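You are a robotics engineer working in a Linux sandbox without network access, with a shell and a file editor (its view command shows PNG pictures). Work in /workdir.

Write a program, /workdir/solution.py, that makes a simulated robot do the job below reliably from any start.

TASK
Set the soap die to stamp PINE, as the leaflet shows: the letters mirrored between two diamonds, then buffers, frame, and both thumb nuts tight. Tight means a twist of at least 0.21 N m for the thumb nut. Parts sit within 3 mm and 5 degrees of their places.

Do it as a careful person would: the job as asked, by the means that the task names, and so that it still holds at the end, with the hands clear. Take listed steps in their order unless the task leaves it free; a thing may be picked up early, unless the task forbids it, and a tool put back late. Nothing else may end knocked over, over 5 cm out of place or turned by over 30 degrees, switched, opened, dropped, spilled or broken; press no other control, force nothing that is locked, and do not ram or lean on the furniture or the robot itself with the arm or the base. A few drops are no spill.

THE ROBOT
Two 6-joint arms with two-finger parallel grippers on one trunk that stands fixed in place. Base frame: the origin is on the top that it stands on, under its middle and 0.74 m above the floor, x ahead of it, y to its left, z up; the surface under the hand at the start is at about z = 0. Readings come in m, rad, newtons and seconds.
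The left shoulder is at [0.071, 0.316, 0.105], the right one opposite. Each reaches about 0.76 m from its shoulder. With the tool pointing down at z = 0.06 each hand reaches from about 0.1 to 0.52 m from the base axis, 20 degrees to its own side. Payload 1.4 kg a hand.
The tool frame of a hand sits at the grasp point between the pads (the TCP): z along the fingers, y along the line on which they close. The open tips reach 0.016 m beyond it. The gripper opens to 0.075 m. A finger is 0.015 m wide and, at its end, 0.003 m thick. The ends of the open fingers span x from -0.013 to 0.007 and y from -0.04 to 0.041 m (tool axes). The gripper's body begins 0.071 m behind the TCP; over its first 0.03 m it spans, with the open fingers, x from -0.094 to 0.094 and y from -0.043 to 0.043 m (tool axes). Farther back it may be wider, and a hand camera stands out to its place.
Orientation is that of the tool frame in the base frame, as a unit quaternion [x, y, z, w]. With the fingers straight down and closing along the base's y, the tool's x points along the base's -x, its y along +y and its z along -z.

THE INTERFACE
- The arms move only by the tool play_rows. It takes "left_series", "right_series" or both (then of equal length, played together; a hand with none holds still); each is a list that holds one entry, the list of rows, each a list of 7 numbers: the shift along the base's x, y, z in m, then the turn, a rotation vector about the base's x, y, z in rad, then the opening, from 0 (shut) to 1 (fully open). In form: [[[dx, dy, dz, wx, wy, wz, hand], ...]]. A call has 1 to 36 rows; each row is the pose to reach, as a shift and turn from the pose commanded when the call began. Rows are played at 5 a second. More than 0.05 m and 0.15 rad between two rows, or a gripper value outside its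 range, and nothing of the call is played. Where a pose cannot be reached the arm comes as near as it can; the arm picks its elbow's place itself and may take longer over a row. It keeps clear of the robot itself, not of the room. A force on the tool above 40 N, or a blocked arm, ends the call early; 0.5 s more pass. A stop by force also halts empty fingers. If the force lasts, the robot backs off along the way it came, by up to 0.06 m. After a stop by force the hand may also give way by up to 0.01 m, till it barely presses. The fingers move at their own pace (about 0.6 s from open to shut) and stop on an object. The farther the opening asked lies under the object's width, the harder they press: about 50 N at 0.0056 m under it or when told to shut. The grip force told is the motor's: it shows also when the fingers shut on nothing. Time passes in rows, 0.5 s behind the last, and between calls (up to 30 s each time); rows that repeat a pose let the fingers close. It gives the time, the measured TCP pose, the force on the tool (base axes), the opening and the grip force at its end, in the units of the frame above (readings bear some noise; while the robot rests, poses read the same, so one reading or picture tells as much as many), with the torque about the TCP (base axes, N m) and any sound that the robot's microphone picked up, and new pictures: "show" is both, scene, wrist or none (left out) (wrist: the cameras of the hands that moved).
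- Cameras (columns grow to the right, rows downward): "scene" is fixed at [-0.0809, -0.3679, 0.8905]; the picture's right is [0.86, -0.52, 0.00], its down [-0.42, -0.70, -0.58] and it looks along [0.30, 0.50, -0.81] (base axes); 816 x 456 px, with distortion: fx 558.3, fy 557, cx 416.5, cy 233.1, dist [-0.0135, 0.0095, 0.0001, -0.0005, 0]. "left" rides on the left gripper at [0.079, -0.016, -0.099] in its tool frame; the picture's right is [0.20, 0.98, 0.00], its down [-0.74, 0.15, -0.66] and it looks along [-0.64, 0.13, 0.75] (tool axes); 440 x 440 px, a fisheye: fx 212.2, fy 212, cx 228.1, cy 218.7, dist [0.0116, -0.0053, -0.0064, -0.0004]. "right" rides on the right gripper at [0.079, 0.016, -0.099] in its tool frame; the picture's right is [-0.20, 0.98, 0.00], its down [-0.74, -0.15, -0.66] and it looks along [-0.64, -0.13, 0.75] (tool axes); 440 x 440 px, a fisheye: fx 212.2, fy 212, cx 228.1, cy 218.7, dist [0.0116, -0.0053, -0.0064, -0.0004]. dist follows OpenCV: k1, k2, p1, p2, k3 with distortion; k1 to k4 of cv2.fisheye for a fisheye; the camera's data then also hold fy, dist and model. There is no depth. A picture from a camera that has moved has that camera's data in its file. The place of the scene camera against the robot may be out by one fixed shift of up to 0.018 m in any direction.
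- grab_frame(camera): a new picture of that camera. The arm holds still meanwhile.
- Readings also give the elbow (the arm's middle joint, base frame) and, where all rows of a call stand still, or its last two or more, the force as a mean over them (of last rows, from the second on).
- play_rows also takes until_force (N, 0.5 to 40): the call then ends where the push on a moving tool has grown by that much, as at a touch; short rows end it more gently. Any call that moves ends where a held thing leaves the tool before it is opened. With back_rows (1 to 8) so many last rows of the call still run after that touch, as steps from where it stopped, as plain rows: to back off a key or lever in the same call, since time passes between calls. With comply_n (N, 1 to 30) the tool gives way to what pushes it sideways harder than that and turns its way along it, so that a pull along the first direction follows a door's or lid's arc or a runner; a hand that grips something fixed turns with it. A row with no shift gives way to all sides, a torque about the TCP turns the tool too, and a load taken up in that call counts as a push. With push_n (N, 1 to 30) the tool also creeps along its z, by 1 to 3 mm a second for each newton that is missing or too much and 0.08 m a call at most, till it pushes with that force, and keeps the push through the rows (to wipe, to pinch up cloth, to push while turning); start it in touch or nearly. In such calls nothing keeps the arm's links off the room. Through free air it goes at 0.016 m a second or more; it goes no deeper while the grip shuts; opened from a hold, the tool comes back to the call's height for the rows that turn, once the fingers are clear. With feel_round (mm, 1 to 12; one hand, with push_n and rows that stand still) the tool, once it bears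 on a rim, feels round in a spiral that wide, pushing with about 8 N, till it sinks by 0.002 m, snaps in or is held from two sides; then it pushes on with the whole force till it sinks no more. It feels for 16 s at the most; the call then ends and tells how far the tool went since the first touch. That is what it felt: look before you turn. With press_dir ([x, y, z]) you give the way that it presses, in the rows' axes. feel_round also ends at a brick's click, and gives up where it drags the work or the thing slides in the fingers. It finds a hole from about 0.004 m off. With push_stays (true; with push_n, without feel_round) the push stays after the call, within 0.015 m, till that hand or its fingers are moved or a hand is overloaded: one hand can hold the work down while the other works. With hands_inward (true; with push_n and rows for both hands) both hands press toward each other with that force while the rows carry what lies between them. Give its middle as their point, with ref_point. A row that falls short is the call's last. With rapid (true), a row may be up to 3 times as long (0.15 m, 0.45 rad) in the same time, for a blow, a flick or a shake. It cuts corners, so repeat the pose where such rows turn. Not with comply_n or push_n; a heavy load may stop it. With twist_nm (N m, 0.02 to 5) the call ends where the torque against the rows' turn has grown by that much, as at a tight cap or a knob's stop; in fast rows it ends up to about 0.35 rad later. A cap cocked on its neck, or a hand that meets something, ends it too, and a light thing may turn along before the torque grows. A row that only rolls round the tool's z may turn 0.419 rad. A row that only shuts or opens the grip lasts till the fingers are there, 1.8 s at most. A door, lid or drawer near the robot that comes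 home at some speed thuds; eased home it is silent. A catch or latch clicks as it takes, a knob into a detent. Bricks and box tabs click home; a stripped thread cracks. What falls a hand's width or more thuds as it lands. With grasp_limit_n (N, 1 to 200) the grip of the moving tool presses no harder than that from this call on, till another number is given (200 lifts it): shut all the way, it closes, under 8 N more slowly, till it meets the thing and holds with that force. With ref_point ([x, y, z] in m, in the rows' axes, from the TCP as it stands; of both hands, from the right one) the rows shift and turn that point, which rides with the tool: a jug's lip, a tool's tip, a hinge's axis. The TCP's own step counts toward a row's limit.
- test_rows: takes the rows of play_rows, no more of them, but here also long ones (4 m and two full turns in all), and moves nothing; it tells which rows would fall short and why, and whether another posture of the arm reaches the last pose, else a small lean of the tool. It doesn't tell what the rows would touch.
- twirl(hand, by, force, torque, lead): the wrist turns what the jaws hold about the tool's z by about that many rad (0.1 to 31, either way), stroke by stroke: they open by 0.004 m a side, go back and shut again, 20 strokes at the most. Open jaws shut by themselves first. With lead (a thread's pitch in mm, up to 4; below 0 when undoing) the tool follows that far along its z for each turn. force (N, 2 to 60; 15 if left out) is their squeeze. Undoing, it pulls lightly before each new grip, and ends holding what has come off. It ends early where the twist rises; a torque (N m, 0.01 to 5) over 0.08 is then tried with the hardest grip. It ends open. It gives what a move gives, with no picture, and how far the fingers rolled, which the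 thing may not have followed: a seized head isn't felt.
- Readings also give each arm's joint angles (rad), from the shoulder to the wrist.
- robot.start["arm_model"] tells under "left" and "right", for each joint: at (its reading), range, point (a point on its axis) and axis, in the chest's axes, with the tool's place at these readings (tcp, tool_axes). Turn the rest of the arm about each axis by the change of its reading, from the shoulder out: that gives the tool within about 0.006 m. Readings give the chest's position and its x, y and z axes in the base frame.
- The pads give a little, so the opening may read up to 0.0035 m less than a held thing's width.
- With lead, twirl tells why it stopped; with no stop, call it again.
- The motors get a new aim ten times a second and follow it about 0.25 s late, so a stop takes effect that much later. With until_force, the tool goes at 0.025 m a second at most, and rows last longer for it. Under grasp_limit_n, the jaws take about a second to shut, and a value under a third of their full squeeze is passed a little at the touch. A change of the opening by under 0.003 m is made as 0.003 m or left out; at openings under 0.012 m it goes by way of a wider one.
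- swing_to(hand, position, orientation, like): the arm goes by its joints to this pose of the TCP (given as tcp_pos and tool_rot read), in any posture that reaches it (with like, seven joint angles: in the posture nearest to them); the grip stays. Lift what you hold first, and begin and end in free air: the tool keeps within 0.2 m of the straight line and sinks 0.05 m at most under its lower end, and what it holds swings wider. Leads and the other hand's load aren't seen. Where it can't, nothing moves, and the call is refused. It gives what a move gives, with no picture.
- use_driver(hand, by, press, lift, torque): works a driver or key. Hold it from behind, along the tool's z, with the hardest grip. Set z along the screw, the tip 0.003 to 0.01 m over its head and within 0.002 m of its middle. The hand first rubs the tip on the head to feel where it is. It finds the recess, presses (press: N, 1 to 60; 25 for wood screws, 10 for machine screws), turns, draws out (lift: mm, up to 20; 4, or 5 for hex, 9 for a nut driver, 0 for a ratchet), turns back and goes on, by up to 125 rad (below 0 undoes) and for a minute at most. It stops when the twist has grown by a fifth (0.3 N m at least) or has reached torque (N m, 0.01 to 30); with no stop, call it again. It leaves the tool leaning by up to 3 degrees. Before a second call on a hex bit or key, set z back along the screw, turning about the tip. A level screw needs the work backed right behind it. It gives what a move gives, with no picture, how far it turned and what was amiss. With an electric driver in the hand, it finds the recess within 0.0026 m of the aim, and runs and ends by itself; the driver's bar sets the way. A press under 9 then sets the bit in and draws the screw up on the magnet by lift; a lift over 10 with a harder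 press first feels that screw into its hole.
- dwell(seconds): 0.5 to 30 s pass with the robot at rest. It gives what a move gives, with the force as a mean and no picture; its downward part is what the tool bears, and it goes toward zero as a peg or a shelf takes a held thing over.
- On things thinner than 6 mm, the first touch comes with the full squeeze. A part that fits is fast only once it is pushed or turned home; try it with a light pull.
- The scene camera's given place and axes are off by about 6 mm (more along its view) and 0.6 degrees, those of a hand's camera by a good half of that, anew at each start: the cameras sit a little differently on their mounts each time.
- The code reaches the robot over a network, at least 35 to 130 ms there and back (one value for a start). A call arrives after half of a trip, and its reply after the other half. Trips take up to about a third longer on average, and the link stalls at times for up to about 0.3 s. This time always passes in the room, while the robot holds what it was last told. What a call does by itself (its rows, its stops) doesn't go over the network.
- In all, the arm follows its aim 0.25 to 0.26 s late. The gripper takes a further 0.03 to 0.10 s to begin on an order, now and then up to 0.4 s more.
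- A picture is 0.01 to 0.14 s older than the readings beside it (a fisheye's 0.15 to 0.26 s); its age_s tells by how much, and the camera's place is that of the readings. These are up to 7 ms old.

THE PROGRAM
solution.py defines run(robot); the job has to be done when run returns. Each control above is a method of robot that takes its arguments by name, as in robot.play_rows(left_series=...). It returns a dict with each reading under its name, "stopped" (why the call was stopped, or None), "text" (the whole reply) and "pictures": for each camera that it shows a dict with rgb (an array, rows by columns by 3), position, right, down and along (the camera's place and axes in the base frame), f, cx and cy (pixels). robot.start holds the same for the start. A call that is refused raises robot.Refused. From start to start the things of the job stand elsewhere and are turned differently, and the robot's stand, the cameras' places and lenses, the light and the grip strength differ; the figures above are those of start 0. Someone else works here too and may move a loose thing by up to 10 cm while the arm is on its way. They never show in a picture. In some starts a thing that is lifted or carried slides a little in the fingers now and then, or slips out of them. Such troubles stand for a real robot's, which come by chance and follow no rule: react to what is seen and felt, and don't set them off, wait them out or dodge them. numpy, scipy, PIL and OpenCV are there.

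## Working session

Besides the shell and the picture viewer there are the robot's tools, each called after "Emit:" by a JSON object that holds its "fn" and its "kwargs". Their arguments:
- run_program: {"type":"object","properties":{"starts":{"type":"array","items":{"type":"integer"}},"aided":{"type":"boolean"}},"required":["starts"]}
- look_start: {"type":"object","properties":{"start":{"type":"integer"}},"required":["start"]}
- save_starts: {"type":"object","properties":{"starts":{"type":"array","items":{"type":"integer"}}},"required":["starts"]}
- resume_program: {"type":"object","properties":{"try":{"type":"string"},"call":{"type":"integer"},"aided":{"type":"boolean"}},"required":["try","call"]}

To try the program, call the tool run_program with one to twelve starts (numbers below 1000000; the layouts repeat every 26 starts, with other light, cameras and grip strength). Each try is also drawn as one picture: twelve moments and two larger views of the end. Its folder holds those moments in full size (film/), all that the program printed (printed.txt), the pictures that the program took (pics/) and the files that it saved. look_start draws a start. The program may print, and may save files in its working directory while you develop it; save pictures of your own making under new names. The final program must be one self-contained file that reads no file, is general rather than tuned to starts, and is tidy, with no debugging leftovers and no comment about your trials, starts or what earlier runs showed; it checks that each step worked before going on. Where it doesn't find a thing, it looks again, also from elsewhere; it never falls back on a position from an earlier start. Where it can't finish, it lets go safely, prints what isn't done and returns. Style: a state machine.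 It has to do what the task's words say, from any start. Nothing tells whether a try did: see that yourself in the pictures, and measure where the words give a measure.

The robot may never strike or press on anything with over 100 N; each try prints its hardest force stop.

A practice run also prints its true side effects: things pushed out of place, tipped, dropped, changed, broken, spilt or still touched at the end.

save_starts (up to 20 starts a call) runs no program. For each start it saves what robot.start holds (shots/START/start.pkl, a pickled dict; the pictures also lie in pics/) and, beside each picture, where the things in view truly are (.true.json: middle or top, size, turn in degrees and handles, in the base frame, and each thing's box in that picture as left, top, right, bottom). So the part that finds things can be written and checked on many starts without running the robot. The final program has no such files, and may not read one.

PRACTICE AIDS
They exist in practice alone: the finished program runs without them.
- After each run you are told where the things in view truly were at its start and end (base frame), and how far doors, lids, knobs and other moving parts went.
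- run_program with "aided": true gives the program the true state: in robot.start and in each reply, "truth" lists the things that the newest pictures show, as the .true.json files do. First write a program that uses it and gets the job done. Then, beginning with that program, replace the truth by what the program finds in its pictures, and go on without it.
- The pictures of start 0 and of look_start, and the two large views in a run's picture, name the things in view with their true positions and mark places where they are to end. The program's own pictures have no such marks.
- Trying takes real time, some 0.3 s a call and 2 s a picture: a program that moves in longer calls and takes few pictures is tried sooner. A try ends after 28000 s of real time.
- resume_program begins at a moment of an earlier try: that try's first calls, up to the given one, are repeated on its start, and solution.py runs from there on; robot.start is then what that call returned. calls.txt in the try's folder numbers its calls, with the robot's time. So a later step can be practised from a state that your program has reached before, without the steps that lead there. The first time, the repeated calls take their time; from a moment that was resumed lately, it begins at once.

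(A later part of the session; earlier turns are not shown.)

```bash
cd /workdir && cat src/00* src/10_geometry.py src/20_arm.py src/30_view.py 2>/dev/null
```

```text
import itertools
from dataclasses import dataclass, field

import cv2
import numpy as np
from scipy.spatial.transform import Rotation

DEG = np.pi / 180
MM = 1e-3
X, Y, Z = np.eye(3)


# ---------------------------------------------------------------- geometry

def unit(v):
    return v / (np.linalg.norm(v, axis=-1, keepdims=True) + 1e-12)


def rot(vector):
    return Rotation.from_rotvec(vector).as_matrix()


def pose(rotation=np.eye(3), place=(0, 0, 0)):
    """A 4x4 pose, or a stack of them."""
    rotation = np.asarray(rotation)
    T = np.zeros(rotation.shape[:-2] + (4, 4))
    T[..., :3, :3], T[..., :3, 3], T[..., 3, 3] = rotation, place, 1
    return T


def flat(x=0.0, y=0.0, z=0.0, yaw=0.0):
    return pose(rot(Z * yaw), (x, y, z))


def inv(T):
    back = np.swapaxes(T[..., :3, :3], -1, -2)
    return pose(back, -(back @ T[..., :3, 3:])[..., 0])


def apply(T, points):
    return np.asarray(points) @ T[:3, :3].T + T[:3, 3]


def heading(T):
    return np.arctan2(T[1, 0], T[0, 0])


def wrap(angle, period=2 * np.pi):
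    return (angle + period / 2) % period - period / 2


def angle_between(a, b):
    return np.arccos(np.clip(np.dot(unit(a), unit(b)), -1, 1))


def moved(T, step):
    """T shifted by step[:3] and turned about its own origin by step[3:], in base axes."""
    step = np.asarray(step, float)
    return pose(rot(step[..., 3:]) @ T[..., :3, :3], T[..., :3, 3] + step[..., :3])


def shifted(T, shift):
    return pose(T[..., :3, :3], T[..., :3, 3] + shift)


def step_to(A, B):
    """The step for which moved(A, step) is B."""
    turn = Rotation.from_matrix(B[..., :3, :3] @ np.swapaxes(A[..., :3, :3], -1, -2)).as_rotvec()
    return np.concatenate([B[..., :3, 3] - A[..., :3, 3], turn], -1)


def upright(T, z):
    """T laid level at the height z, with its heading kept."""
    return flat(T[0, 3], T[1, 3], z, heading(T))


def spread(shift_mm, turn_deg, axes=np.eye(3)):
    """The covariance of a step, from its standard deviations along and about the given axes."""
    deviations = np.r_[np.broadcast_to(shift_mm, 3) * MM, np.broadcast_to(turn_deg, 3) * DEG]
    both = np.kron(np.eye(2), axes)
    return both @ np.diag(deviations ** 2) @ both.T


def lever(offset):
    """The matrix that carries a small step over to a point at this offset."""
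    M = np.eye(6)
    M[:3, 3:] = np.cross(np.eye(3), offset).T
    return M


# ---------------------------------------------------------------- the arms

SIDES = ('left', 'right')
JOINTS = [0, 1, 3, 4, 5, 6]
FULL_OPENING = 0.075
FRICTION_LAG = np.array([0.25, 0.7, 0.6, 0.45, 0.35, 0.3]) * DEG
JOINT_MARGIN = np.array([5, 5, 3, 2, 5, 3]) * DEG

# How an arm truly stands against its readings: the usual size and the spread of each error.
OFFSET, SAG, PLAY, STAND, MOUNT = slice(0, 6), slice(6, 12), slice(12, 18), slice(18, 21), slice(21, 27)
ERROR_MEAN = np.r_[np.zeros(6), np.array([0, 0.03, 0.25, 0.8, 0.8, 0]) * DEG, np.array([0.08, 0, 0, 0, 0, 0]) * DEG,
                   0, 0, -1.3 * DEG, np.zeros(6)]
ERROR_SPREAD = np.r_[np.array([2, 2, 2, 3, 3, 5]) * DEG, np.array([0.01, 0.08, 0.12, 0.4, 0.6, 0.01]) * DEG,
                     np.array([0.1, 0.03, 0.03, 0.03, 0.04, 0.04]) * DEG, 1.5 * MM, 0.3 * DEG, 0.5 * DEG,
                     np.array([3, 3, 7]) * MM, np.full(3, 0.4 * DEG)]


def camera_pose(picture):
    axes = np.array([picture['right'], picture['down'], picture['along']]).T
    return pose(Rotation.from_matrix(axes).as_matrix(), picture['position'])


class Arm:
    """The kinematics of one arm, its learnt errors, and what it was last told and read."""

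    def __init__(self, start, side):
        model, chest = start['arm_model'][side], np.array(start['chest position'])
        self.side = side
        self.zero = np.array(model['at'])[JOINTS]
        self.limits = np.array(model['range'])[JOINTS].T
        self.points = np.array(model['point'])[JOINTS] + chest
        self.axes = unit(np.array(model['axis'])[JOINTS])
        self.skews = np.array([np.cross(np.eye(3), axis) for axis in self.axes])
        self.tool0 = pose(Rotation.from_matrix(np.array(model['tool_axes']).T).as_matrix(), model['tcp'] + chest)
        self.foot = self.points[0]
        self.errors = ERROR_MEAN.copy()
        self.read(start)
        self.command, self.grip = self.q.copy(), FULL_OPENING
        self.given_mount = inv(self.chain(self.q)[0]) @ camera_pose(start['pictures'][side])
        self.white = None

    def chain(self, q):
        """The tool's pose as read, and each joint's axis and point, for one or many postures."""
        turn = (q - self.zero)[..., None, None]
        R = np.eye(3) + np.sin(turn) * self.skews + (1 - np.cos(turn)) * (self.skews @ self.skews)
        links = pose(R, self.points - (R @ self.points[..., None])[..., 0])
        for i in range(1, 6):
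            links[..., i, :, :] = links[..., i - 1, :, :] @ links[..., i, :, :]
        axes = (links[..., :3, :3] @ self.axes[..., None])[..., 0]
        points = (links[..., :3, :3] @ self.points[..., None])[..., 0] + links[..., :3, 3]
        return links[..., 5, :, :] @ self.tool0, axes, points

    def jacobian(self, q):
        T, axes, points = self.chain(q)
        return T, np.swapaxes(np.concatenate([np.cross(axes, T[..., None, :3, 3] - points), axes], -1), -1, -2)

    def load(self, q):
        """The torque that the arm's own weight puts on each joint."""
        T, axes, p = self.chain(q)
        p = np.moveaxis(p, -2, 0)
        masses = ((1.4, (p[1] + p[2]) / 2, 1), (1.0, (p[2] + p[3]) / 2, 2), (0.45, p[4], 3),
                  (0.75, 0.6 * p[5] + 0.4 * T[..., :3, 3], 5))
        moments = sum(np.cross(centre - p, -9.81 * mass * Z).T * (np.arange(6) <= last)
                      for mass, centre, last in masses)
        return (np.moveaxis(moments.T, 0, -2) * axes).sum(-1)

    def stand(self, errors):
        lift, roll, pitch = errors[STAND]
        R = rot([roll, pitch, 0])
        return pose(R, self.foot - R @ self.foot + lift * Z)

    def tool_at(self, q, play=0.0, errors=None, load=None):
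        """Where the tool truly is when the joints read q."""
        e = self.errors if errors is None else errors
        load = self.load(q) if load is None else load
        return self.stand(e) @ self.chain(q + e[OFFSET] + e[SAG] * load + e[PLAY] * play)[0]

    def mount(self, errors=None):
        return self.given_mount @ moved(np.eye(4), (self.errors if errors is None else errors)[MOUNT])

    @property
    def play(self):
        return np.tanh((self.q - self.command) / 0.004)

    @property
    def tool(self):
        return self.tool_at(self.q, self.play)

    def solve(self, T):
        """The joint readings that put the tool at T (one pose or many), and whether it is in reach."""
        goal = inv(self.stand(self.errors)) @ T
        q = np.zeros(T.shape[:-2] + (6,)) + [0, 0.3, 1.5, 1.2, np.pi / 2, 0]
        azimuth = self.azimuth(goal[..., :3, 3])
        q[..., 0] = azimuth * self.axes[0, 2]
        q[..., 5] = wrap(np.arctan2(-goal[..., 0, 1], goal[..., 1, 1]) - azimuth)
        for _ in range(25):
            now, J = self.jacobian(q)
            miss = step_to(now, goal)
            Jt = np.swapaxes(J, -1, -2)
            change = np.linalg.solve(Jt @ J + 2e-5 * np.eye(6), Jt @ miss[..., None])[..., 0]
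            q = q + change / np.maximum(1, np.abs(change).max(-1, keepdims=True) / 0.4)
            if np.abs(miss).max() < 1e-5:
                break
        q[..., 5] = wrap(q[..., 5])
        true = q
        for _ in range(3):
            q = true - self.errors[OFFSET] - self.errors[SAG] * self.load(q)
        inside = (q > self.limits[0] + JOINT_MARGIN) & (q < self.limits[1] - JOINT_MARGIN)
        return q, inside.all(-1) & (np.abs(miss).max(-1) < 3e-4)

    def azimuth(self, place):
        return np.arctan2(place[..., 1] - self.foot[1], place[..., 0] - self.foot[0])

    def radius(self, place):
        return np.hypot(place[..., 1] - self.foot[1], place[..., 0] - self.foot[0])

    def read(self, reply):
        """Takes the joint angles from a reply and sharpens them with the finer reading of the TCP."""
        q = np.array(reply[f'{self.side}_joint angles'])[JOINTS]
        T, J = self.jacobian(q)
        told = pose(Rotation.from_quat(reply[f'{self.side}_tool_rot']).as_matrix(), reply[f'{self.side}_tcp_pos'])
        self.q = q + J.T @ np.linalg.solve(J @ J.T + np.diag([0.002] * 3 + [0.5] * 3), step_to(T, told))
        self.opening = reply[f'{self.side}_opening']

    def read_picture(self, picture):
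        """Takes the joint angles from the camera's place that comes with a picture."""
        for _ in range(3):
            T, J = self.jacobian(self.q)
            self.q = self.q + np.linalg.solve(J, step_to(T, camera_pose(picture) @ inv(self.given_mount)))


def hand_down(place, yaw):
    """The tool pointing down at a place, closing across the direction yaw."""
    return pose(rot(Z * yaw) @ np.diag([-1.0, 1, -1]), place)


# ---------------------------------------------------------------- pictures

FINGER_SECTIONS = ((0.0165, -0.005, 0.007, 0.003), (-0.012, -0.020, 0.012, 0.008),
                   (-0.056, -0.040, 0.018, 0.024), (-0.075, -0.040, 0.018, 0.024))
FINGER_TIPS = np.array([[0.0043, -0.039, 0.0153], [0.0043, 0.039, 0.0153]])
TABLE_COLOUR = np.array([220.0, 208.0, 168.0])


class View:
    """One picture of a hand camera, with the arm's state when it was taken."""

    def __init__(self, arm, picture):
        arm.read_picture(picture)
        self.arm, self.raw = arm, picture['rgb']
        self.focal = np.array([picture['f'], picture['fy']])
        self.centre = np.array([picture['cx'], picture['cy']])
        self.distortion = np.array(picture['dist'])
        self.q, self.play, self.opening = arm.q.copy(), arm.play, arm.opening
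        self.load = arm.load(self.q)
        self._colour = self._clear = None
        self.update()

    def update(self):
        self.tool = self.arm.tool_at(self.q, self.play, load=self.load)
        self.camera = self.tool @ self.arm.mount()
        self.eye = self.camera[:3, 3]

    def _bend(self, angle):
        return 1 + np.polyval(np.r_[self.distortion[::-1], 0], angle ** 2)

    def project_local(self, points):
        radius = np.hypot(points[..., 0], points[..., 1]) + 1e-12
        angle = np.arctan2(radius, points[..., 2])
        return points[..., :2] * (angle * self._bend(angle) / radius)[..., None] * self.focal + self.centre

    def project(self, points):
        return self.project_local(apply(inv(self.camera), points))

    def rays_local(self, pixels):
        plane = (np.asarray(pixels, float) - self.centre) / self.focal
        radius = np.linalg.norm(plane, axis=-1, keepdims=True) + 1e-12
        angle = radius
        for _ in range(6):
            angle = radius / self._bend(angle)
        return np.concatenate([plane * np.sin(angle) / radius, np.cos(angle)], -1)

    def ground(self, pixels, z):
        """Where the rays of these pixels meet the level z."""
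        rays = self.rays_local(pixels) @ self.camera[:3, :3].T
        return self.eye + rays * (z - self.eye[2]) / np.minimum(rays[..., 2:], -1e-3)

    @property
    def colour(self):
        """The picture with the camera's colour cast taken out, so that the table has its usual colour."""
        if self._colour is None:
            self._colour = (self.raw * (TABLE_COLOUR / self.arm.white)).astype(np.float32)
        return self._colour

    @property
    def clear(self):
        """Which pixels lie inside the lens's circle and beside the hand."""
        if self._clear is None:
            rows, columns = np.indices(self.raw.shape[:2])
            rays = self.rays_local(np.dstack([columns, rows])[::4, ::4])
            in_tool = rays @ self.arm.mount()[:3, :3].T
            free = (rays[..., 2] > np.cos(62 * DEG)) & (np.arctan2(-in_tool[..., 0], in_tool[..., 2]) < 60 * DEG)
            mask = cv2.resize(free.astype(np.uint8), rows.shape[::-1], interpolation=cv2.INTER_NEAREST)
            for side in (-1, 1):
                rings = [[(x, side * (self.opening / 2 + y), z) for x in (x0, x1) for y in (0, thick)]
                         for z, x0, x1, thick in FINGER_SECTIONS]
                for a, b in zip(rings, rings[1:]):
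                    corners = self.project_local(apply(inv(self.arm.mount()), np.array(a + b)))
                    cv2.fillConvexPoly(mask, cv2.convexHull(np.round(corners).astype(np.int32)), 0)
            self._clear = cv2.erode(mask, np.ones((5, 5), np.uint8), borderValue=0)
        return self._clear

    def sample(self, image, pixels, how=cv2.INTER_LINEAR):
        grid = pixels.astype(np.float32).reshape(-1, pixels.shape[-2], 2)
        return cv2.remap(image, grid, None, how).reshape(pixels.shape[:-1] + image.shape[2:])

    def sees(self, points, blockers=()):
        """Which of these points are in the picture, hidden neither by the hand nor by a blocking body."""
        seen = self.sample(self.clear, self.project(points), cv2.INTER_NEAREST) > 0
        for body in blockers:
            seen &= ~body.hides(self.eye, points)
        return seen

    def forget_pixels(self):
        self._colour = self._clear = None
```

```bash
cd /workdir && cat src/40_shapes.py src/45_fit.py src/50_calibration.py
```

```text
# ---------------------------------------------------------------- the things and their edges

# Mixes of red, green and blue that fall off across an edge, from the face to what lies beyond it.
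NONE, BRIGHT, DARK, GREY, STRIPE, RUBBER, BLUE, BLUE_RIM, BRASS, BROWN, GLYPH = range(11)
CONTRASTS = np.array([(0, 0, 0), (0.3, 0.4, 0.3), (-0.3, -0.4, -0.3), (-0.5, -0.5, 1), (0.7, -0.7, 0),
                      (0.5, -0.8, 0), (-0.7, 0, 0.7), (-0.9, 0, 0.4), (-0.7, 1.4, -0.84), (0.45, 0, -0.9),
                      (0.2, 0.5, 0)], np.float32)


def rectangle(half_x, half_y, y=0.0):
    return np.array([(-half_x, y - half_y), (half_x, y - half_y), (half_x, y + half_y), (-half_x, y + half_y)])


def circle(radius, x=0.0, corners=24):
    turn = np.arange(corners) * 2 * np.pi / corners
    return np.c_[x + radius * np.cos(turn), radius * np.sin(turn)]


def edge(a, b, face, side, contrasts, step):
    """Sample points of an edge between two faces: place, direction, both normals and three contrasts,
    which apply when only the first face, only the second or both are turned to the camera."""
    length = np.linalg.norm(b - a)
    count = max(1, int(round(length / step)) - 1)
    share = np.arange(1, count + 1)[:, None] / (count + 1)
    return np.hstack([a + share * (b - a), np.tile(np.r_[(b - a) / length, face, side, contrasts], (count, 1))])


def outline(corners, z, face, contrasts, step):
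    """The edges of a level polygon; what it bounds lies to the left of its sides."""
    points = np.c_[corners, np.full(len(corners), z)]
    return np.vstack([edge(a, b, face, unit(np.cross(b - a, Z)), contrasts, step)
                      for a, b in zip(points, np.roll(points, -1, 0))])


def mark(corners, z, contrast, step, face=Z):
    return outline(corners, z, face, (contrast, NONE, contrast), step)


def prism(corners, bottom, top, contrasts, step):
    """The edges of an upright prism; the contrasts are those of its caps' edges."""
    points = np.c_[corners, np.zeros(len(corners))]
    normals = unit(np.cross(np.roll(points, -1, 0) - points, Z))
    posts = [edge(p + bottom * Z, p + top * Z, before, after, (contrasts[1], contrasts[1], NONE), step)
             for p, before, after in zip(points, np.roll(normals, 1, 0), normals)]
    return np.vstack([outline(corners, top, Z, contrasts, step), outline(corners, bottom, -Z, contrasts, step)] + posts)


@dataclass(eq=False)
class Shape:
    name: str
    half: np.ndarray
    edges: np.ndarray
    round: bool = False


@dataclass(eq=False)
class Body:
    """A thing of a known shape; T is the pose of its middle."""
    shape: Shape
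    T: np.ndarray

    @property
    def place(self):
        return self.T[:3, 3]

    def hides(self, eye, points, margin=1.2 * MM):
        """Which of the points lie behind this body, seen from the eye."""
        back = inv(self.T)
        start, way = apply(back, eye), (points - eye) @ self.T[:3, :3]
        half = self.shape.half + margin
        with np.errstate(divide='ignore', invalid='ignore'):
            ends = np.stack([(-half - start) / way, (half - start) / way])
        enter, leave = ends.min(0).max(-1), ends.max(0).min(-1)
        return (enter < leave) & (leave > 0) & (enter < 1)

    def distance(self, points):
        """How far the points are outside this body (below zero: inside)."""
        local = np.abs((points - self.place) @ self.T[:3, :3])
        if self.shape.round:
            local = np.stack([np.hypot(local[..., 0], local[..., 1]), 0 * local[..., 1], local[..., 2]], -1)
        over = local - self.shape.half
        return np.linalg.norm(np.maximum(over, 0), axis=-1) + np.minimum(over.max(-1), 0)


DIE_HEIGHT = 0.020
DIE_TOP = DIE_HEIGHT / 2
STRIPE_Y = -0.03375
DIE = Shape('die', np.array([0.130, 0.040, DIE_TOP]), np.vstack([
    outline(rectangle(0.130, 0.0403, 0.0004), DIE_TOP, Z, (GREY, NONE, NONE), 3 * MM),
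    mark(rectangle(0.080, 0.00295, STRIPE_Y), DIE_TOP, STRIPE, 3 * MM),
    mark(rectangle(0.0774, 0.0162), DIE_TOP, DARK, 2.5 * MM)]))
TRAY = Shape('tray', np.array([0.100, 0.110, 0.006]),
             prism(rectangle(0.100, 0.110), -0.006, 0.006, (BROWN, BROWN, NONE), 4 * MM))
FRAME = Shape('frame', np.array([0.118, 0.027, 0.003]), np.vstack(
    [prism(rectangle(0.118, 0.027), -0.003, 0.003, (BLUE_RIM, BLUE_RIM, NONE), 3 * MM),
     mark(rectangle(0.078, 0.0165)[::-1], 0.003, BLUE, 3 * MM)]
    + [mark(circle(0.005, x, 12)[::-1], 0.003, BLUE, 3 * MM) for x in (-0.1, 0.1)]))
BUFFER = Shape('buffer', np.array([0.011, 0.011, 0.006]), np.vstack(
    [prism(circle(0.011), -0.006, 0.006, (RUBBER, RUBBER, NONE), 1.5 * MM)]
    + [mark(circle(0.0046, 0, 12)[::-1], 0.006 * side, RUBBER, 1.5 * MM, side * Z) for side in (-1, 1)]), True)
NUT = Shape('thumb nut', np.array([0.015, 0.015, 0.0075]), np.vstack(
    [prism(circle(0.0148), -0.0015, 0.0075, (BRASS, BROWN, BRASS), 1.5 * MM),
     mark(circle(0.0042, 0, 12)[::-1], 0.0075, BRIGHT, 1.5 * MM)]), True)


def glyph_outlines(w=8.4, h=11.5, t=4.4):
    """The outlines of the mirrored glyphs on upright blocks, in mm."""
    v, g, m = w - t, h - t, t / 2
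    return {
        'diamond': [[(0, -9.8), (7.7, 0), (0, 9.8), (-7.7, 0)]],
        'P': [[(v, -h), (w, -h), (w, h), (-4.9, h), (-w, 8.6), (-w, -0.4), (-4.9, -3.3), (v, -3.3)],
              [(-v, 1.1), (-v, g), (v, g), (v, 1.1)]],
        'I': [[(-5.5, -h), (5.5, -h), (5.5, -g), (m, -g), (m, g), (5.5, g), (5.5, h), (-5.5, h), (-5.5, g),
               (-m, g), (-m, -g), (-5.5, -g)]],
        'N': [[(-w, -h), (-v, -h), (v, 3.2), (v, -h), (w, -h), (w, h), (v, h), (-v, -3.2), (-v, h), (-w, h)]],
        'E': [[(-w, -h), (w, -h), (w, h), (-w, h), (-w, g), (v, g), (v, m), (-6.4, m), (-6.4, -m), (v, -m),
               (v, -g), (-w, -g)]],
        'L': [[(-w, -h), (w, -h), (w, h), (v, h), (v, -g), (-w, -g)]],
        'T': [[(-m, -h), (m, -h), (m, g), (w, g), (w, h), (-w, h), (-w, g), (-m, g)]],
        'H': [[(-w, -h), (-v, -h), (-v, -m), (v, -m), (v, -h), (w, -h), (w, h), (v, h), (v, m), (-v, m),
               (-v, h), (-w, h)]]}


GLYPHS = glyph_outlines()
BLOCK_HALF = np.array([0.011, 0.015, 0.014])
BLOCKS = {name: Shape(name, BLOCK_HALF, np.vstack(
    [prism(rectangle(0.011, 0.015), -0.014, 0.0135, (NONE, BROWN, NONE), 2 * MM),
     mark(rectangle(0.0102, 0.0142), 0.0137, DARK, 2.5 * MM)]
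    + [mark(np.array(corners) * MM, 0.014, GLYPH, 1.6 * MM) for corners in outlines]))
    for name, outlines in GLYPHS.items()}


# ---------------------------------------------------------------- fitting a shape to pictures

EDGE_NOISE, EDGE_BIAS = 0.9, 0.25
LOOSE = spread(12, 4)


@dataclass
class Fit:
    T: np.ndarray
    information: np.ndarray
    support: float
    count: int

    def good(self, support, count):
        return self.support >= support and self.count >= count


def match_edges(view, edges, T, reach, blockers):
    """For the edge points that the view should show: where the picture has the edge, and how clearly."""
    eye = apply(inv(T), view.eye)
    towards = unit(eye - edges[:, :3])
    first, second = (towards * edges[:, 6:9]).sum(1) > 0, (towards * edges[:, 9:12]).sum(1) > 0
    contrast = np.select([first & second, first, second], [edges[:, 14], edges[:, 12], edges[:, 13]]).astype(int)
    keep = (contrast != NONE) & view.sees(apply(T, edges[:, :3]), blockers)
    edges, contrast = edges[keep], contrast[keep]
    if not len(edges):
        return None
    at, ahead, beyond = view.project(apply(T, edges[:, :3] + 1e-4 * np.stack(
        [0 * edges[:, :3], edges[:, 3:6], edges[:, 9:12]])))
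    along = unit(ahead - at)
    normal = along[:, ::-1] * [1, -1]
    normal *= np.sign((normal * (beyond - at)).sum(1))[:, None]
    offsets = np.arange(-reach - 1.5, reach + 1.6, 0.5)
    pixels = at[:, None] + offsets[:, None] * normal[:, None] + np.array([-1, 0, 1])[:, None, None, None] * along[:, None]
    profile = (view.sample(view.colour, pixels, cv2.INTER_CUBIC).mean(0) * CONTRASTS[contrast][:, None]).sum(-1)
    fall = profile[:, :-2] - profile[:, 2:]
    fall = (fall[:, :-2] + 2 * fall[:, 1:-1] + fall[:, 2:]) / 4
    before, here, after, offsets = fall[:, :-2], fall[:, 1:-1], fall[:, 2:], offsets[3:-3]
    peaks = np.where((here >= before) & (here > after), here, 0)
    best = np.arange(len(edges)), np.argmax(peaks * np.exp(-0.5 * (offsets / reach) ** 2), 1)
    bend = np.minimum(before[best] - 2 * here[best] + after[best], -1e-6)
    offset = offsets[best[1]] + 0.5 * np.clip(0.5 * (before[best] - after[best]) / bend, -1, 1)
    return edges[:, :3], at + offset[:, None] * normal, normal, np.clip((peaks[best] - 3) / 5, 0, 1), contrast


def edge_misses(view, T, points, found, normal):
    """How many pixels each edge point is off, and how that changes with a step of T."""
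    world = apply(T, points)
    pixels = view.project(world + 1e-5 * np.vstack([np.zeros(3), np.eye(3)])[:, None])
    miss = ((pixels - found) * normal).sum(-1)
    slope = (miss[1:] - miss[0]).T / 1e-5
    return miss[0], np.hstack([slope, np.cross(world - T[:3, 3], slope)])


def fit(shape, guess, views, prior, blockers=(), reaches=(6, 3, 2), start=None):
    """The pose near the guess (whose covariance is prior) at which the shape's edges meet the pictures'."""
    T, stiffness = guess if start is None else start, np.linalg.inv(prior)
    information, hits = np.zeros((6, 6)), np.zeros(0)
    for reach in reaches:
        matches = [(view, match_edges(view, shape.edges, T, reach, blockers)) for view in views]
        for width in np.maximum(reach * np.array([0.6, 0.36, 0.22]), 0.7):
            information, pull, hits = np.zeros((6, 6)), -stiffness @ step_to(guess, T), np.zeros(0)
            for view, match in matches:
                if match is not None:
                    miss, J = edge_misses(view, T, *match[:3])
                    weight = match[3] / (1 + (miss / width) ** 2) ** 2 / EDGE_NOISE ** 2
                    kinds = np.eye(len(CONTRASTS))[match[4]] * weight[:, None]
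                    shared = J.T @ kinds / (kinds.sum(0) + EDGE_BIAS ** -2)
                    gain = J.T * weight - shared @ kinds.T
                    information += gain @ J
                    pull -= gain @ miss
                    hits = np.r_[hits, match[3] * np.exp(-0.5 * (miss / 0.8) ** 2)]
            T = moved(T, np.linalg.solve(information + stiffness, pull))
    return Fit(T, information, hits.mean() if len(hits) else 0.0, len(hits))


# ---------------------------------------------------------------- learning the arms' errors

MODEL_NOISE = spread(0.45, 0.2)


def table_white(views):
    """The colour that the table has in this camera."""
    pixels = np.vstack([view.raw[view.clear > 0][::7] for view in views]).astype(float)
    pixels = pixels[(pixels[:, 1] > 0.8 * pixels[:, 0]) & (pixels[:, 2] > 0.5 * pixels[:, 0]) & (pixels[:, 1] > 90)]
    return np.median(pixels[pixels[:, 1] > np.percentile(pixels[:, 1], 30)], 0)


def find_finger_tips(views):
    """The pixels of both open finger tips, which stay dark while the background changes."""
    brightest = np.max([view.raw[..., 1] for view in views], 0).astype(np.float32)
    view, tips = views[0], []
    for tip in FINGER_TIPS:
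        end, root = view.project_local(apply(inv(view.arm.given_mount), [tip, tip * [1, 1.1, 0] - 0.004 * Z]))
        left, top = int(end[0]) - 22, int(end[1]) - 18
        patch = cv2.resize(brightest[top:top + 48, left:left + 44], None, fx=8, fy=8, interpolation=cv2.INTER_CUBIC)
        dark = (patch < np.percentile(patch, [5, 55]).mean()).astype(np.uint8)
        _, labels, stats, _ = cv2.connectedComponentsWithStats(dark)
        rows, columns = np.nonzero(labels == 1 + np.argmax(stats[1:, cv2.CC_STAT_AREA]))
        pixels = (np.c_[columns, rows] + 0.5) / 8 - 0.5 + (left, top)
        advance = pixels @ unit(end - root)
        tips.append(pixels[advance > advance.max() - 2].mean(0))
    return np.array(tips)


class Calibration:
    """Fits both arms' errors, and the places of large things at rest, to all pictures of those things."""

    def __init__(self, arms):
        self.arms = arms
        self.sightings = {arm: [] for arm in arms}
        self.tips = {}
        self.covariance = np.diag(np.tile(ERROR_SPREAD, len(arms)) ** 2)

    def add(self, view, body, found):
        carry = lever(found.T[:3, 3] - view.tool[:3, 3])
        noise = np.linalg.inv(found.information + np.linalg.inv(LOOSE) / 4) + carry @ MODEL_NOISE @ carry.T
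        self.sightings[view.arm].append((view, body, inv(view.camera) @ found.T, np.linalg.inv(np.linalg.cholesky(noise))))

    def arm_misses(self, arm, errors, places):
        """The weighted misses of one arm's sightings, and those of its finger tips."""
        views, bodies, seen, weights = zip(*self.sightings[arm])
        q, play, load = (np.array([getattr(view, name) for view in views]) for name in ('q', 'play', 'load'))
        cameras = arm.tool_at(q, play, errors, load) @ arm.mount(errors)
        steps = step_to(cameras @ np.array(seen), np.array([places[body] for body in bodies]))
        return (np.array(weights) @ steps[..., None])[..., 0]

    def solve(self, rounds=3):
        bodies = list(dict.fromkeys(sighting[1] for arm in self.arms for sighting in self.sightings[arm]))
        size = len(ERROR_MEAN)
        spreads = np.r_[np.tile(ERROR_SPREAD, len(self.arms)), np.ones(3 * len(bodies))]
        for _ in range(rounds):
            H = np.diag(spreads ** -2.0)
            pull = np.r_[np.concatenate([ERROR_MEAN - arm.errors for arm in self.arms]), np.zeros(3 * len(bodies))]
            pull /= spreads ** 2
            for k, arm in enumerate(self.arms):
                columns = np.r_[k * size:(k + 1) * size, len(self.arms) * size:len(spreads)]
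                for misses in (self._sighting_misses, self._tip_misses):
                    miss = misses(arm, bodies, np.zeros(len(columns)))
                    if not miss.size:
                        continue
                    J = np.stack([(misses(arm, bodies, step) - miss).ravel() / 1e-6
                                  for step in 1e-6 * np.eye(len(columns))], 1)
                    weight = np.repeat(1 / (1 + (miss ** 2).mean(1) / 6), miss.shape[1])
                    H[np.ix_(columns, columns)] += J.T @ (J * weight[:, None])
                    pull[columns] -= J.T @ (weight * miss.ravel())
            self.covariance = np.linalg.inv(H)
            change = self.covariance @ pull
            for k, arm in enumerate(self.arms):
                arm.errors = arm.errors + change[k * size:(k + 1) * size]
            for body, (dx, dy, turn) in zip(bodies, change[len(self.arms) * size:].reshape(-1, 3)):
                body.T = moved(body.T, (dx, dy, 0, 0, 0, turn))

    def _sighting_misses(self, arm, bodies, step):
        if not self.sightings[arm]:
            return np.zeros(0)
        size = len(ERROR_MEAN)
        places = {body: moved(body.T, (dx, dy, 0, 0, 0, turn)) if dx or dy or turn else body.T
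                  for body, (dx, dy, turn) in zip(bodies, step[size:].reshape(-1, 3))}
        return self.arm_misses(arm, arm.errors + step[:size], places)

    def _tip_misses(self, arm, bodies, step):
        if arm not in self.tips:
            return np.zeros(0)
        view, pixels = self.tips[arm]
        mount = arm.mount(arm.errors + step[:len(ERROR_MEAN)])
        return (view.project_local(apply(inv(mount), FINGER_TIPS)) - pixels).reshape(1, -1) / 0.5
```

```bash
cd /workdir && cat src/60_finding.py src/70_motion.py; cat exp/common.py exp/e1.py replay.py sheet.py mk.sh build.py py
```

```text
# ---------------------------------------------------------------- finding things

def patches(view, mask, z, least):
    """The patches of a pixel mask, laid on the level z: middle, heading, length, width and points of each."""
    count, labels, stats, _ = cv2.connectedComponentsWithStats((mask & (view.clear > 0)).astype(np.uint8))
    for label in np.nonzero(stats[:, cv2.CC_STAT_AREA] >= least)[0]:
        if label == 0:
            continue
        points = view.ground(np.argwhere(labels == label)[:, ::-1], z)
        if np.linalg.norm(points - view.eye, axis=1).max() > 0.75:
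            continue
        middle, sides, turn = cv2.minAreaRect(points[:, :2].astype(np.float32))
        turn = turn * DEG + (np.pi / 2 if sides[1] > sides[0] else 0)
        yield flat(*middle, z, turn), max(sides), min(sides), points


def best_fit(fits):
    return max(fits, key=lambda found: found.support * min(found.count, 150), default=None)


def find_die(view):
    """The die, from its red stripe."""
    red, green, blue = np.moveaxis(view.colour, -1, 0)
    stripe = (red > 1.6 * green) & (red > 90) & (green < 1.5 * blue + 8)
    return best_fit(fit(DIE, T @ flat(yaw=turn) @ flat(y=-STRIPE_Y, z=-DIE_TOP), [view], LOOSE, reaches=(8, 5, 3, 2, 2))
                    for T, length, width, _ in patches(view, stripe, DIE_HEIGHT, 60)
                    if 0.135 < length < 0.19 and width < 0.016 for turn in (0, np.pi))


def find_frame(view):
    red, green, blue = np.moveaxis(view.colour, -1, 0)
    paint = (blue > 1.4 * red + 8) & (blue > 1.15 * green)
    return best_fit(fit(FRAME, shifted(T, -FRAME.half * Z), [view], LOOSE, reaches=(8, 5, 3, 2, 2))
                    for T, length, width, _ in patches(view, paint, 0.019, 250)
                    if 0.205 < length < 0.28 and 0.04 < width < 0.085)


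def find_tray(view):
    red, green, blue = np.moveaxis(view.colour, -1, 0)
    wood = cv2.morphologyEx((blue < 0.5 * red).astype(np.uint8), cv2.MORPH_CLOSE, np.ones((7, 7), np.uint8)) > 0
    return best_fit(fit(TRAY, shifted(T, -TRAY.half * Z) @ flat(yaw=turn), [view], LOOSE, reaches=(10, 6, 3, 2, 2))
                    for T, length, width, _ in patches(view, wood, 0.012, 2000)
                    if 0.205 < length < 0.26 and 0.187 < width < 0.235 for turn in (0, np.pi / 2))


def glyph_templates(turns=36, reach=18):
    """Each glyph on its plate at each turn, one sample a millimetre, and where the plate lies."""
    x, y = np.meshgrid(np.arange(-reach, reach + 1), np.arange(-reach, reach + 1))
    templates, plates = [], []
    for turn in np.arange(turns) * 2 * np.pi / turns:
        R = rot(Z * turn)[:2, :2]
        plates.append((np.abs(np.dstack([x, y]) @ R) < (10, 14)).all(-1).ravel())
        for outlines in GLYPHS.values():
            fine = np.zeros((4 * len(x),) * 2, np.float32)
            cv2.fillPoly(fine, [np.round((np.array(c) @ R.T + reach) * 4 + 1.5).astype(np.int32) for c in outlines], 1)
            drawn = cv2.GaussianBlur(cv2.resize(fine, x.shape, interpolation=cv2.INTER_AREA), (0, 0), 1.0).ravel()
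            templates.append(unit((drawn - drawn[plates[-1]].mean()) * plates[-1]))
    return np.array(templates, np.float32), np.array(plates, np.float32)


GLYPH_TEMPLATES, GLYPH_PLATES = glyph_templates()


def level_grid(middle, half, z, step=MM):
    along = np.arange(-half, half + step / 2, step)
    x, y = np.meshgrid(middle[0] + along, middle[1] + along)
    return np.dstack([x, y, np.full_like(x, z)])


def read_glyph(view, middle, z):
    """The glyph that matches best near a place on the level z: how well, its block's shape and pose."""
    patch = view.sample(view.colour, view.project(level_grid(middle, 0.025, z)))[..., 1]
    windows = np.lib.stride_tricks.sliding_window_view(patch, (37, 37)).reshape(-1, 37 * 37)
    variance = (windows ** 2) @ GLYPH_PLATES.T - (windows @ GLYPH_PLATES.T) ** 2 / GLYPH_PLATES.sum(1)
    match = windows @ GLYPH_TEMPLATES.T / np.sqrt(np.repeat(variance, len(GLYPHS), 1) + 2e4)
    row, column, turn, glyph = np.unravel_index(np.argmax(match), (15, 15, len(GLYPH_PLATES), len(GLYPHS)))
    T = flat(middle[0] + (column - 7) * MM, middle[1] + (row - 7) * MM, z - BLOCK_HALF[2],
             turn * 2 * np.pi / len(GLYPH_PLATES))
    return match.max(), list(BLOCKS.values())[glyph], T


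def glyph_places(view, middle, half, z):
    """Places on the level z where the picture has yellow amid black."""
    grid = level_grid(middle, half, z, 2 * MM)
    pixels = view.project(grid)
    red, green, blue = np.moveaxis(view.sample(view.colour, pixels), -1, 0)
    clear = view.sample(view.clear, pixels, cv2.INTER_NEAREST) > 0
    black = cv2.blur((clear & (red < 85) & (green > 0.7 * red - 8)).astype(np.float32), (13, 13))
    yellow = cv2.blur((clear & (green > 95) & (green > 0.76 * red)).astype(np.float32), (9, 9))
    score = cv2.GaussianBlur(np.minimum(black, 0.3) * np.minimum(yellow, 0.5), (0, 0), 2.5)
    return grid[(score > 0.02) & (score == cv2.dilate(score, np.ones((9, 9))))]


def rubber_mask(view):
    red, green, blue = np.moveaxis(view.colour, -1, 0)
    return (red > 2.9 * green) & (red > 50)


def brass_mask(view):
    smooth = cv2.GaussianBlur(view.colour, (0, 0), 0.8)
    red, green, blue = np.moveaxis(smooth, -1, 0)
    return (smooth @ CONTRASTS[BRASS] > 6 + 0.1 * red) & (red > 0.98 * green) & (red > 60)


def round_poses(shape):
    """The ways a round part may lie, as turns about its middle: upright, leaning, on its side."""
    ways = [(0, 0)] + [(40, k * 45) for k in range(8)] + [(90, k * 30) for k in range(6 if shape is BUFFER else 12)]
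    return [rot(Z * turn * DEG) @ rot(Y * lean * DEG) for lean, turn in ways]


def fit_round(shape, place, views, blockers=(), shift_mm=(6, 6, 4)):
    """A round part near a place, whichever way it lies."""
    fits = []
    for R in round_poses(shape):
        fits.append(fit(shape, pose(R, place), views, spread(shift_mm, 15), blockers, (6, 4, 2, 2)))
        if fits[0].support > 0.8 and fits[0].T[2, 2] > np.cos(10 * DEG):
            break
    return max(fits, key=lambda found: found.support)


# ---------------------------------------------------------------- moving

MOST_ROWS = 36
ROW_SHIFT, ROW_TURN = 0.035, 0.115
TRAVEL_HEIGHT = 0.068
HAND_HULL = np.array([(0, 0.04, 0.016), (0, -0.04, 0.016), (0.11, 0, -0.1)]
                     + [(x, y, -0.071) for x in (-0.094, 0.094) for y in (-0.043, 0.043)])


class Stopped(Exception):
    """A move was ended by the robot before its last row."""


def short_rows(arm, rows):
    """The rows, with more put in between where a step is longer than the robot takes."""
    rows = np.vstack([arm.command, rows])
    tools = arm.chain(rows)[0]
    steps = step_to(tools[:-1], tools[1:])
    parts = np.maximum(np.linalg.norm(steps[:, :3], axis=1) / 0.047, np.linalg.norm(steps[:, 3:], axis=1) / 0.144)
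    return np.vstack([np.linspace(a, b, int(n) + 2)[1:] for a, b, n in zip(rows, rows[1:], parts)])


class Rig:
    """Moves the arms along paths of joint angles, making up for their friction, and takes pictures."""

    def __init__(self, robot):
        self.robot, self.reply = robot, robot.start
        self.arms = [Arm(robot.start, side) for side in SIDES]
        self.lag = {arm: FRICTION_LAG.copy() for arm in self.arms}
        self.take(robot.start)

    def take(self, reply):
        self.reply = reply
        for arm in self.arms:
            arm.read(reply)
        return reply

    def play(self, tracks, **options):
        """Plays rows of joint commands, {arm: rows}, with each arm's present grip."""
        tracks = {arm: short_rows(arm, rows) for arm, rows in tracks.items()}
        length = max(len(rows) for rows in tracks.values())
        for first in range(0, length, MOST_ROWS):
            series = {}
            for arm, rows in tracks.items():
                rows = rows[np.minimum(np.arange(first, min(first + MOST_ROWS, length)), len(rows) - 1)]
                steps = step_to(arm.chain(arm.command)[0], arm.chain(rows)[0])
                series[f'{arm.side}_series'] = [np.c_[steps, np.full(len(rows), arm.grip / FULL_OPENING)].tolist()]
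                arm.command = rows[-1]
            self.take(self.robot.play_rows(show='none', **series, **options))
            if self.reply['stopped']:
                raise Stopped(self.reply['stopped'])

    def rows(self, arm, path, row_shift):
        """Commands that draw the arm along the path: each joint is led by its friction's lag."""
        path = np.vstack([arm.q, path])
        fine = np.vstack([np.linspace(a, b, 9)[:-1] for a, b in zip(path, path[1:])] + [path[-1]])
        tools = arm.chain(fine)[0]
        steps = step_to(tools[:-1], tools[1:])
        effort = np.r_[0, np.cumsum(np.maximum(np.linalg.norm(steps[:, :3], axis=1) / row_shift,
                                               np.linalg.norm(steps[:, 3:], axis=1) / ROW_TURN) + 1e-9)]
        marks = np.linspace(0, effort[-1], int(effort[-1]) + 2)[1:]
        anchor, way, rows = arm.q, np.zeros(6), []
        for q in np.stack([np.interp(marks, effort, joint) for joint in fine.T], 1):
            moving = np.abs(q - anchor) > 0.12 * DEG
            way, anchor = np.where(moving, np.sign(q - anchor), way), np.where(moving, q, anchor)
            rows.append(q + way * self.lag[arm])
        return [(arm.command + arm.q) / 2] + rows + 2 * rows[-1:] + [path[-1]], way

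    def follow(self, paths, row_shift=ROW_SHIFT, **options):
        """Moves each arm in {arm: path} along its path of joint angles."""
        planned = {arm: self.rows(arm, path, row_shift) for arm, path in paths.items()}
        self.play({arm: rows for arm, (rows, _) in planned.items()}, **options)
        return {arm: way for arm, (_, way) in planned.items()}

    def straight(self, arm, goal, speed=0.008, **options):
        """Moves the tool in a straight line to a nearby pose, by speed metres a row."""
        start = arm.tool
        step = step_to(start, goal)
        count = int(max(np.linalg.norm(step[:3]) / 0.01, np.linalg.norm(step[3:]) / 0.1)) + 1
        path, _ = arm.solve(moved(start, np.linspace(0, 1, count + 1)[1:, None] * step))
        return self.follow({arm: path}, speed, **options)[arm]

    def set_grip(self, arm, width, **options):
        arm.grip = float(np.clip(width, 0, FULL_OPENING))
        self.play({arm: [arm.command] * 3}, **options)

    def look(self, arm):
        return View(arm, self.robot.grab_frame(camera=arm.side)['pictures'][arm.side])


def lowest(arm, q, hull):
    return apply(arm.tool_at(q), hull)[:, 2].min()


def raised(arm, q, hull, height):
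    """The posture q with the shoulder tipped back till the hull's lowest point is at the height."""
    q = q.copy()
    for _ in range(60):
        if lowest(arm, q, hull) >= height:
            break
        q[1] -= 0.6 * DEG
    return q


def climb(arm, q, hull, height=TRAVEL_HEIGHT):
    """A path from q up to the travel height: straight up as far as the arm can go, then tipping back."""
    rise = height - lowest(arm, q, hull)
    if rise <= 0:
        return [q]
    lifts = np.linspace(0, rise, int(rise / 0.008) + 2)[1:]
    path, reached = arm.solve(np.array([shifted(arm.tool_at(q), lift * Z) for lift in lifts]))
    path = [q] + list(path[:np.argmin(np.r_[reached, False])])
    return path + [raised(arm, path[-1], hull, height - 0.5 * MM)]


def route(arm, q, hull=HAND_HULL, swing_radius=0.2):
    """A path of joint angles that goes up, across and down to the posture q. For a wide swing the hand is
    first drawn in to the swing radius, which keeps it clear of tall things farther out."""
    up, down = climb(arm, arm.q, hull), climb(arm, q, hull)
    corners = [up[-1], down[-1]]
    radii = [arm.radius(arm.tool_at(corner)[:3, 3]) for corner in corners]
    if abs(corners[0][0] - corners[1][0]) > 20 * DEG and max(radii) > swing_radius + 0.03:
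        inner = arm.solve(polar_pose(arm, 0, swing_radius, 0.1))[0]
        corners[1:1] = [np.r_[corner[0], inner[1:5], corner[5]] for corner, radius in zip(corners, radii)
                        if radius > swing_radius + 0.03]
    across = [raised(arm, between, hull, TRAVEL_HEIGHT - 2 * MM) for a, b in zip(corners, corners[1:])
              for between in np.linspace(a, b, int(np.abs(b - a).max() / 0.15) + 2)]
    return np.array(up + across + down[::-1])


def polar_pose(arm, azimuth, radius, height, tilt=0.0, roll=0.0):
    """The tool at a bearing and distance from the arm's foot, leaning outward by tilt."""
    turn = flat(*arm.foot[:2], 0, azimuth)
    return turn @ moved(hand_down((radius, 0, height), roll), (0, 0, 0, 0, -tilt, 0))
import pickle
np.set_printoptions(linewidth=200, suppress=True, precision=2)
class Rec:
    """wraps the robot, logs every call"""
    def __init__(s, robot):
        s.robot=robot; s.start=robot.start; s.log=[('start',{},s.pack(robot.start),None)]; s.rig=None; s.tag=None
    def pack(s,r):
        r=dict(r); r['pictures']={k:{**p,'rgb':cv2.imencode('.png',p['rgb'])[1]} for k,p in (r.get('pictures') or {}).items() if k!='scene'}; return r
    def __getattr__(s,name):
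        def f(**k):
            r=getattr(s.robot,name)(**k)
            s.log.append((name,{a:b for a,b in k.items() if 'series' not in a},s.pack(r) if isinstance(r,dict) else r,{'tag':s.tag,**({a.side:a.command.copy() for a in s.rig.arms} if s.rig else {})})); return r
        return f
    def save(s): pickle.dump(s.log,open('log.pkl','wb'))
def setup(robot):
    rec=Rec(robot); rig=Rig(rec); rec.rig=rig; f0=rig.follow
    def follow(*a,**k):
        w=f0(*a,**k); rec.log[-1][3]['ways']={x.side:y for x,y in w.items()}; return w
    rig.follow=follow
    L,R=rig.arms; cal=Calibration(rig.arms); V=[View(a,robot.start['pictures'][a.side]) for a in rig.arms]
    rec.tag='survey'
    for l,r in ((20,-50),(-10,0),(-50,48)):
        rig.follow({a:route(a,a.solve(polar_pose(a,z*DEG,.22,.18,10*DEG))[0]) for a,z in ((L,l),(R,r))}); V+=[rig.look(a) for a in rig.arms]
    for a in rig.arms:
        vs=[v for v in V if v.arm is a]; a.white=table_white(vs); cal.tips[a]=(vs[0],find_finger_tips(vs))
    cal.solve(); B={}
    for v in V:
        v.forget_pixels(); v.update()
        for f,sh,z in ((find_die,DIE,DIE_TOP),(find_frame,FRAME,.017),(find_tray,TRAY,.006)):
            r=f(v)
            if r and r.good(.6,100):
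                if sh not in B: B[sh]=Body(sh,upright(r.T,z))
                r=fit(sh,B[sh].T,[v],LOOSE,start=r.T if abs(wrap(heading(r.T)-heading(B[sh].T)))<1 else r.T@flat(yaw=np.pi),reaches=(3,2)); cal.add(v,B[sh],r); cal.solve(2)
    def look(a,blockers=()):
        v=rig.look(a)
        for sh,b in B.items():
            r=fit(sh,b.T,[v],LOOSE,blockers,reaches=(10,6,3,2,2))
            if r.good(.62,90): cal.add(v,b,r)
        cal.solve(2); v.update(); return v
    rec.tag='cal'
    rig.follow({a:route(a,a.solve(polar_pose(a,0,.18,.16))[0]) for a in rig.arms})
    return rec,rig,cal,B,look
def park(rig,a): rig.follow({a:route(a,a.solve(polar_pose(a,0,.18,.16))[0])})
def sweep(rig,look,a,c):
    az=a.azimuth(c); r=np.clip(a.radius(c),.16,.33)
    for da,dr,z,t,ro in ((0,0,.12,0,-85),(8,-.03,.07,0,-45),(-8,.04,.1,12,0),(0,0,.07,0,50),(0,0,.11,0,90)):
        q,ok=a.solve(polar_pose(a,az+da*DEG,r+dr,z+.02,t*DEG,ro*DEG))
        if ok: rig.follow({a:route(a,q)}); look(a)
def run(robot):
    rec,rig,cal,B,look=setup(robot); rng=np.random.default_rng(0)
    try:
        T={}
        for l in rec.log:
            for t in l[2].get('truth') or []: T[(t['name'],tuple(np.round(t['centre'],2)) if 'centre' in t else 0)]=t
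        0 and print({s.name:(b.place*1e3).round(0).tolist() for s,b in B.items()})
        things=[t for t in T.values() if any(k in t['name'] for k in ('buffer','nut','die frame','diamond','letter p','letter e'))]
        for a in rig.arms:
            mine=[t for t in things if min(rig.arms,key=lambda b:b.radius(np.array(t['centre']))) is a]
            rec.tag='cal'; main=min(rig.arms,key=lambda b:b.radius(B[DIE].place)) is a
            if main or mine: sweep(rig,look,a,B[DIE].place if main else np.mean([t['centre'] for t in mine],0))
            for t in mine:
                p=np.array(t['centre']); az=a.azimuth(p); r=a.radius(p)
                for k in range(2 if ('buffer' in t['name'] or 'nut' in t['name']) else 1):
                    ro=rng.uniform(-1.5,1.5) if r<.42 else 0
                    for tilt in (0,8,16,24,32):
                        q,ok=a.solve(polar_pose(a,az,r,.075 if k==0 else .06,tilt*DEG,ro))
                        if ok: break
                    if ok:
                        rec.tag=('hover',t['name'],t['centre']); way=rig.follow({a:route(a,q)})[a]; rec.log[-1][3]['way']=way; look(a)
            park(rig,a)
    finally: rec.save()
"""load a logged run: views (with tags), calibration as in exp/common.setup"""
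import sys,pickle,glob; sys.path.insert(0,'/workdir')
from lib import *
np.set_printoptions(linewidth=200,suppress=True,precision=2)
def unpack(r):
    for p in r['pictures'].values():
        if p['rgb'].ndim<3: p['rgb']=cv2.imdecode(p['rgb'],1)
    return r
def load(d,calib=True):
    L=pickle.load(open(d+'/log.pkl','rb')); st=unpack(L[0][2]); A={h:Arm(st,h) for h in SIDES}; V=[]; M=[]
    for i,(name,k,r,x) in enumerate(L):
        if not isinstance(r,dict): continue
        unpack(r)
        for h,a in A.items():
            if h+'_joint angles' in r:
                a.read(r)
                if x and h in x:
                    a.command=x[h]
            if h in r['pictures']:
                v=View(a,r['pictures'][h]); v.tag=x['tag'] if x else 'start'; v.truth=r.get('truth'); v.call=i; v.command=a.command; v.x=L[i-1][3]; V.append(v)
    cal=Calibration(list(A.values())); B={}
    for a in A.values():
        vs=[v for v in V if v.arm is a][:4]; a.white=table_white(vs); cal.tips[a]=(vs[0],find_finger_tips(vs))
    cal.solve()
    if calib:
        for v in V: v.forget_pixels(); v.update()
        for f,sh,z in ((find_die,DIE,DIE_TOP),(find_frame,FRAME,.017),(find_tray,TRAY,.006)):
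            c=[(r.support**3*r.count,r,v) for v in V[:8] for r in [f(v)] if r and r.good(.6,100)]
            if c:
                _,r,v=max(c,key=lambda x:x[0]); B[sh]=Body(sh,upright(r.T,z)); cal.add(v,B[sh],r); cal.solve(); v.used=getattr(v,'used',[])+[sh]
                for _,r,v in c:
                    if sh not in getattr(v,'used',[]):
                        r=fit(sh,B[sh].T,[v],LOOSE,start=r.T@flat(yaw=np.round(wrap(heading(B[sh].T)-heading(r.T))/(np.pi/2))*np.pi/2),reaches=(5,3,2))
                        if r.good(.62,90): cal.add(v,B[sh],r); cal.solve(2); v.used=getattr(v,'used',[])+[sh]
                for v in V: v.update()
        for i,v in enumerate(V):
            v.update()
            for sh in B:
                if sh not in getattr(v,'used',[]) and (calib is True or i<calib) and np.linalg.norm(v.eye-B[sh].place)<.45:
                    r=fit(sh,B[sh].T,[v],LOOSE,reaches=(10,6,3,2,2) if i<16 else (5,3,2))
                    if r.good(.62,90): cal.add(v,B[sh],r)
            if i<16: cal.solve(1)
        cal.solve()
        for v in V: v.update()
    return L,A,V,cal,B
def draw(v,bodies,sc=3,crop=None,blockers=()):
    im=cv2.resize(np.clip(v.colour,0,255).astype(np.uint8),None,fx=sc,fy=sc,interpolation=cv2.INTER_CUBIC)
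    for sh,T in bodies:
        m=match_edges(v,sh.edges,T,2,blockers)
        if m is None: continue
        for u,f,w in zip(v.project(apply(T,m[0])),m[1],m[3]):
            cv2.circle(im,tuple(np.round((u+.5)*sc-.5).astype(int)),1,(0,255,0) if w>.5 and np.linalg.norm(u-f)<.8 else (255,0,255),-1)
    if crop is not None:
        u=(v.project(crop[0])*sc).astype(int); n=int(crop[1]*sc); im=np.pad(im,((n*4,n*4),(n*4,n*4),(0,0)))[max(u[1]+3*n,0):u[1]+5*n,max(u[0]+3*n,0):u[0]+5*n]
    return im
import sys
from PIL import Image, ImageDraw
def sheet(files,out,cols=3,scale=1.0,crop=None):
    ims=[Image.open(f).convert('RGB') if isinstance(f,str) else Image.fromarray(f) for f in files]
    if crop: ims=[i.crop(crop) for i in ims]
    ims=[i.resize((int(i.width*scale),int(i.height*scale)),Image.LANCZOS) for i in ims]
    w=max(i.width for i in ims);h=max(i.height for i in ims)
    W=Image.new('RGB',(w*cols,h*((len(ims)+cols-1)//cols)))
    for j,i in enumerate(ims):
        W.paste(i,((j%cols)*w,(j//cols)*h))
        ImageDraw.Draw(W).text(((j%cols)*w+3,(j//cols)*h+3),files[j].split('/')[-1] if isinstance(files[j],str) else str(j),fill=(0,255,0))
    W.save(out)
if __name__=='__main__':
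    sheet(sys.argv[3:],'tmp/s.png',int(sys.argv[1]),float(sys.argv[2]))
#!/bin/bash
cd /workdir; cat exp/common.py "$@" > tmp/dev.py; python3 build.py tmp/dev.py; python3 -m py_compile solution.py
"""python3 build.py [devfile]: src/*.py -> lib.py; solution.py = lib (+ devfile)"""
import glob,sys
s=''.join(open(f).read() for f in sorted(glob.glob('/workdir/src/*.py')))
open('/workdir/lib.py','w').write(s)
if len(sys.argv)>1:
    open('/workdir/solution.py','w').write(s+('' if sys.argv[1]=='final' else '\n\n'+open(sys.argv[1]).read()))
#!/bin/bash
cd /workdir; OMP_NUM_THREADS=1 PYTHONPATH=/workdir:$PYTHONPATH exec python3 "$@"
```

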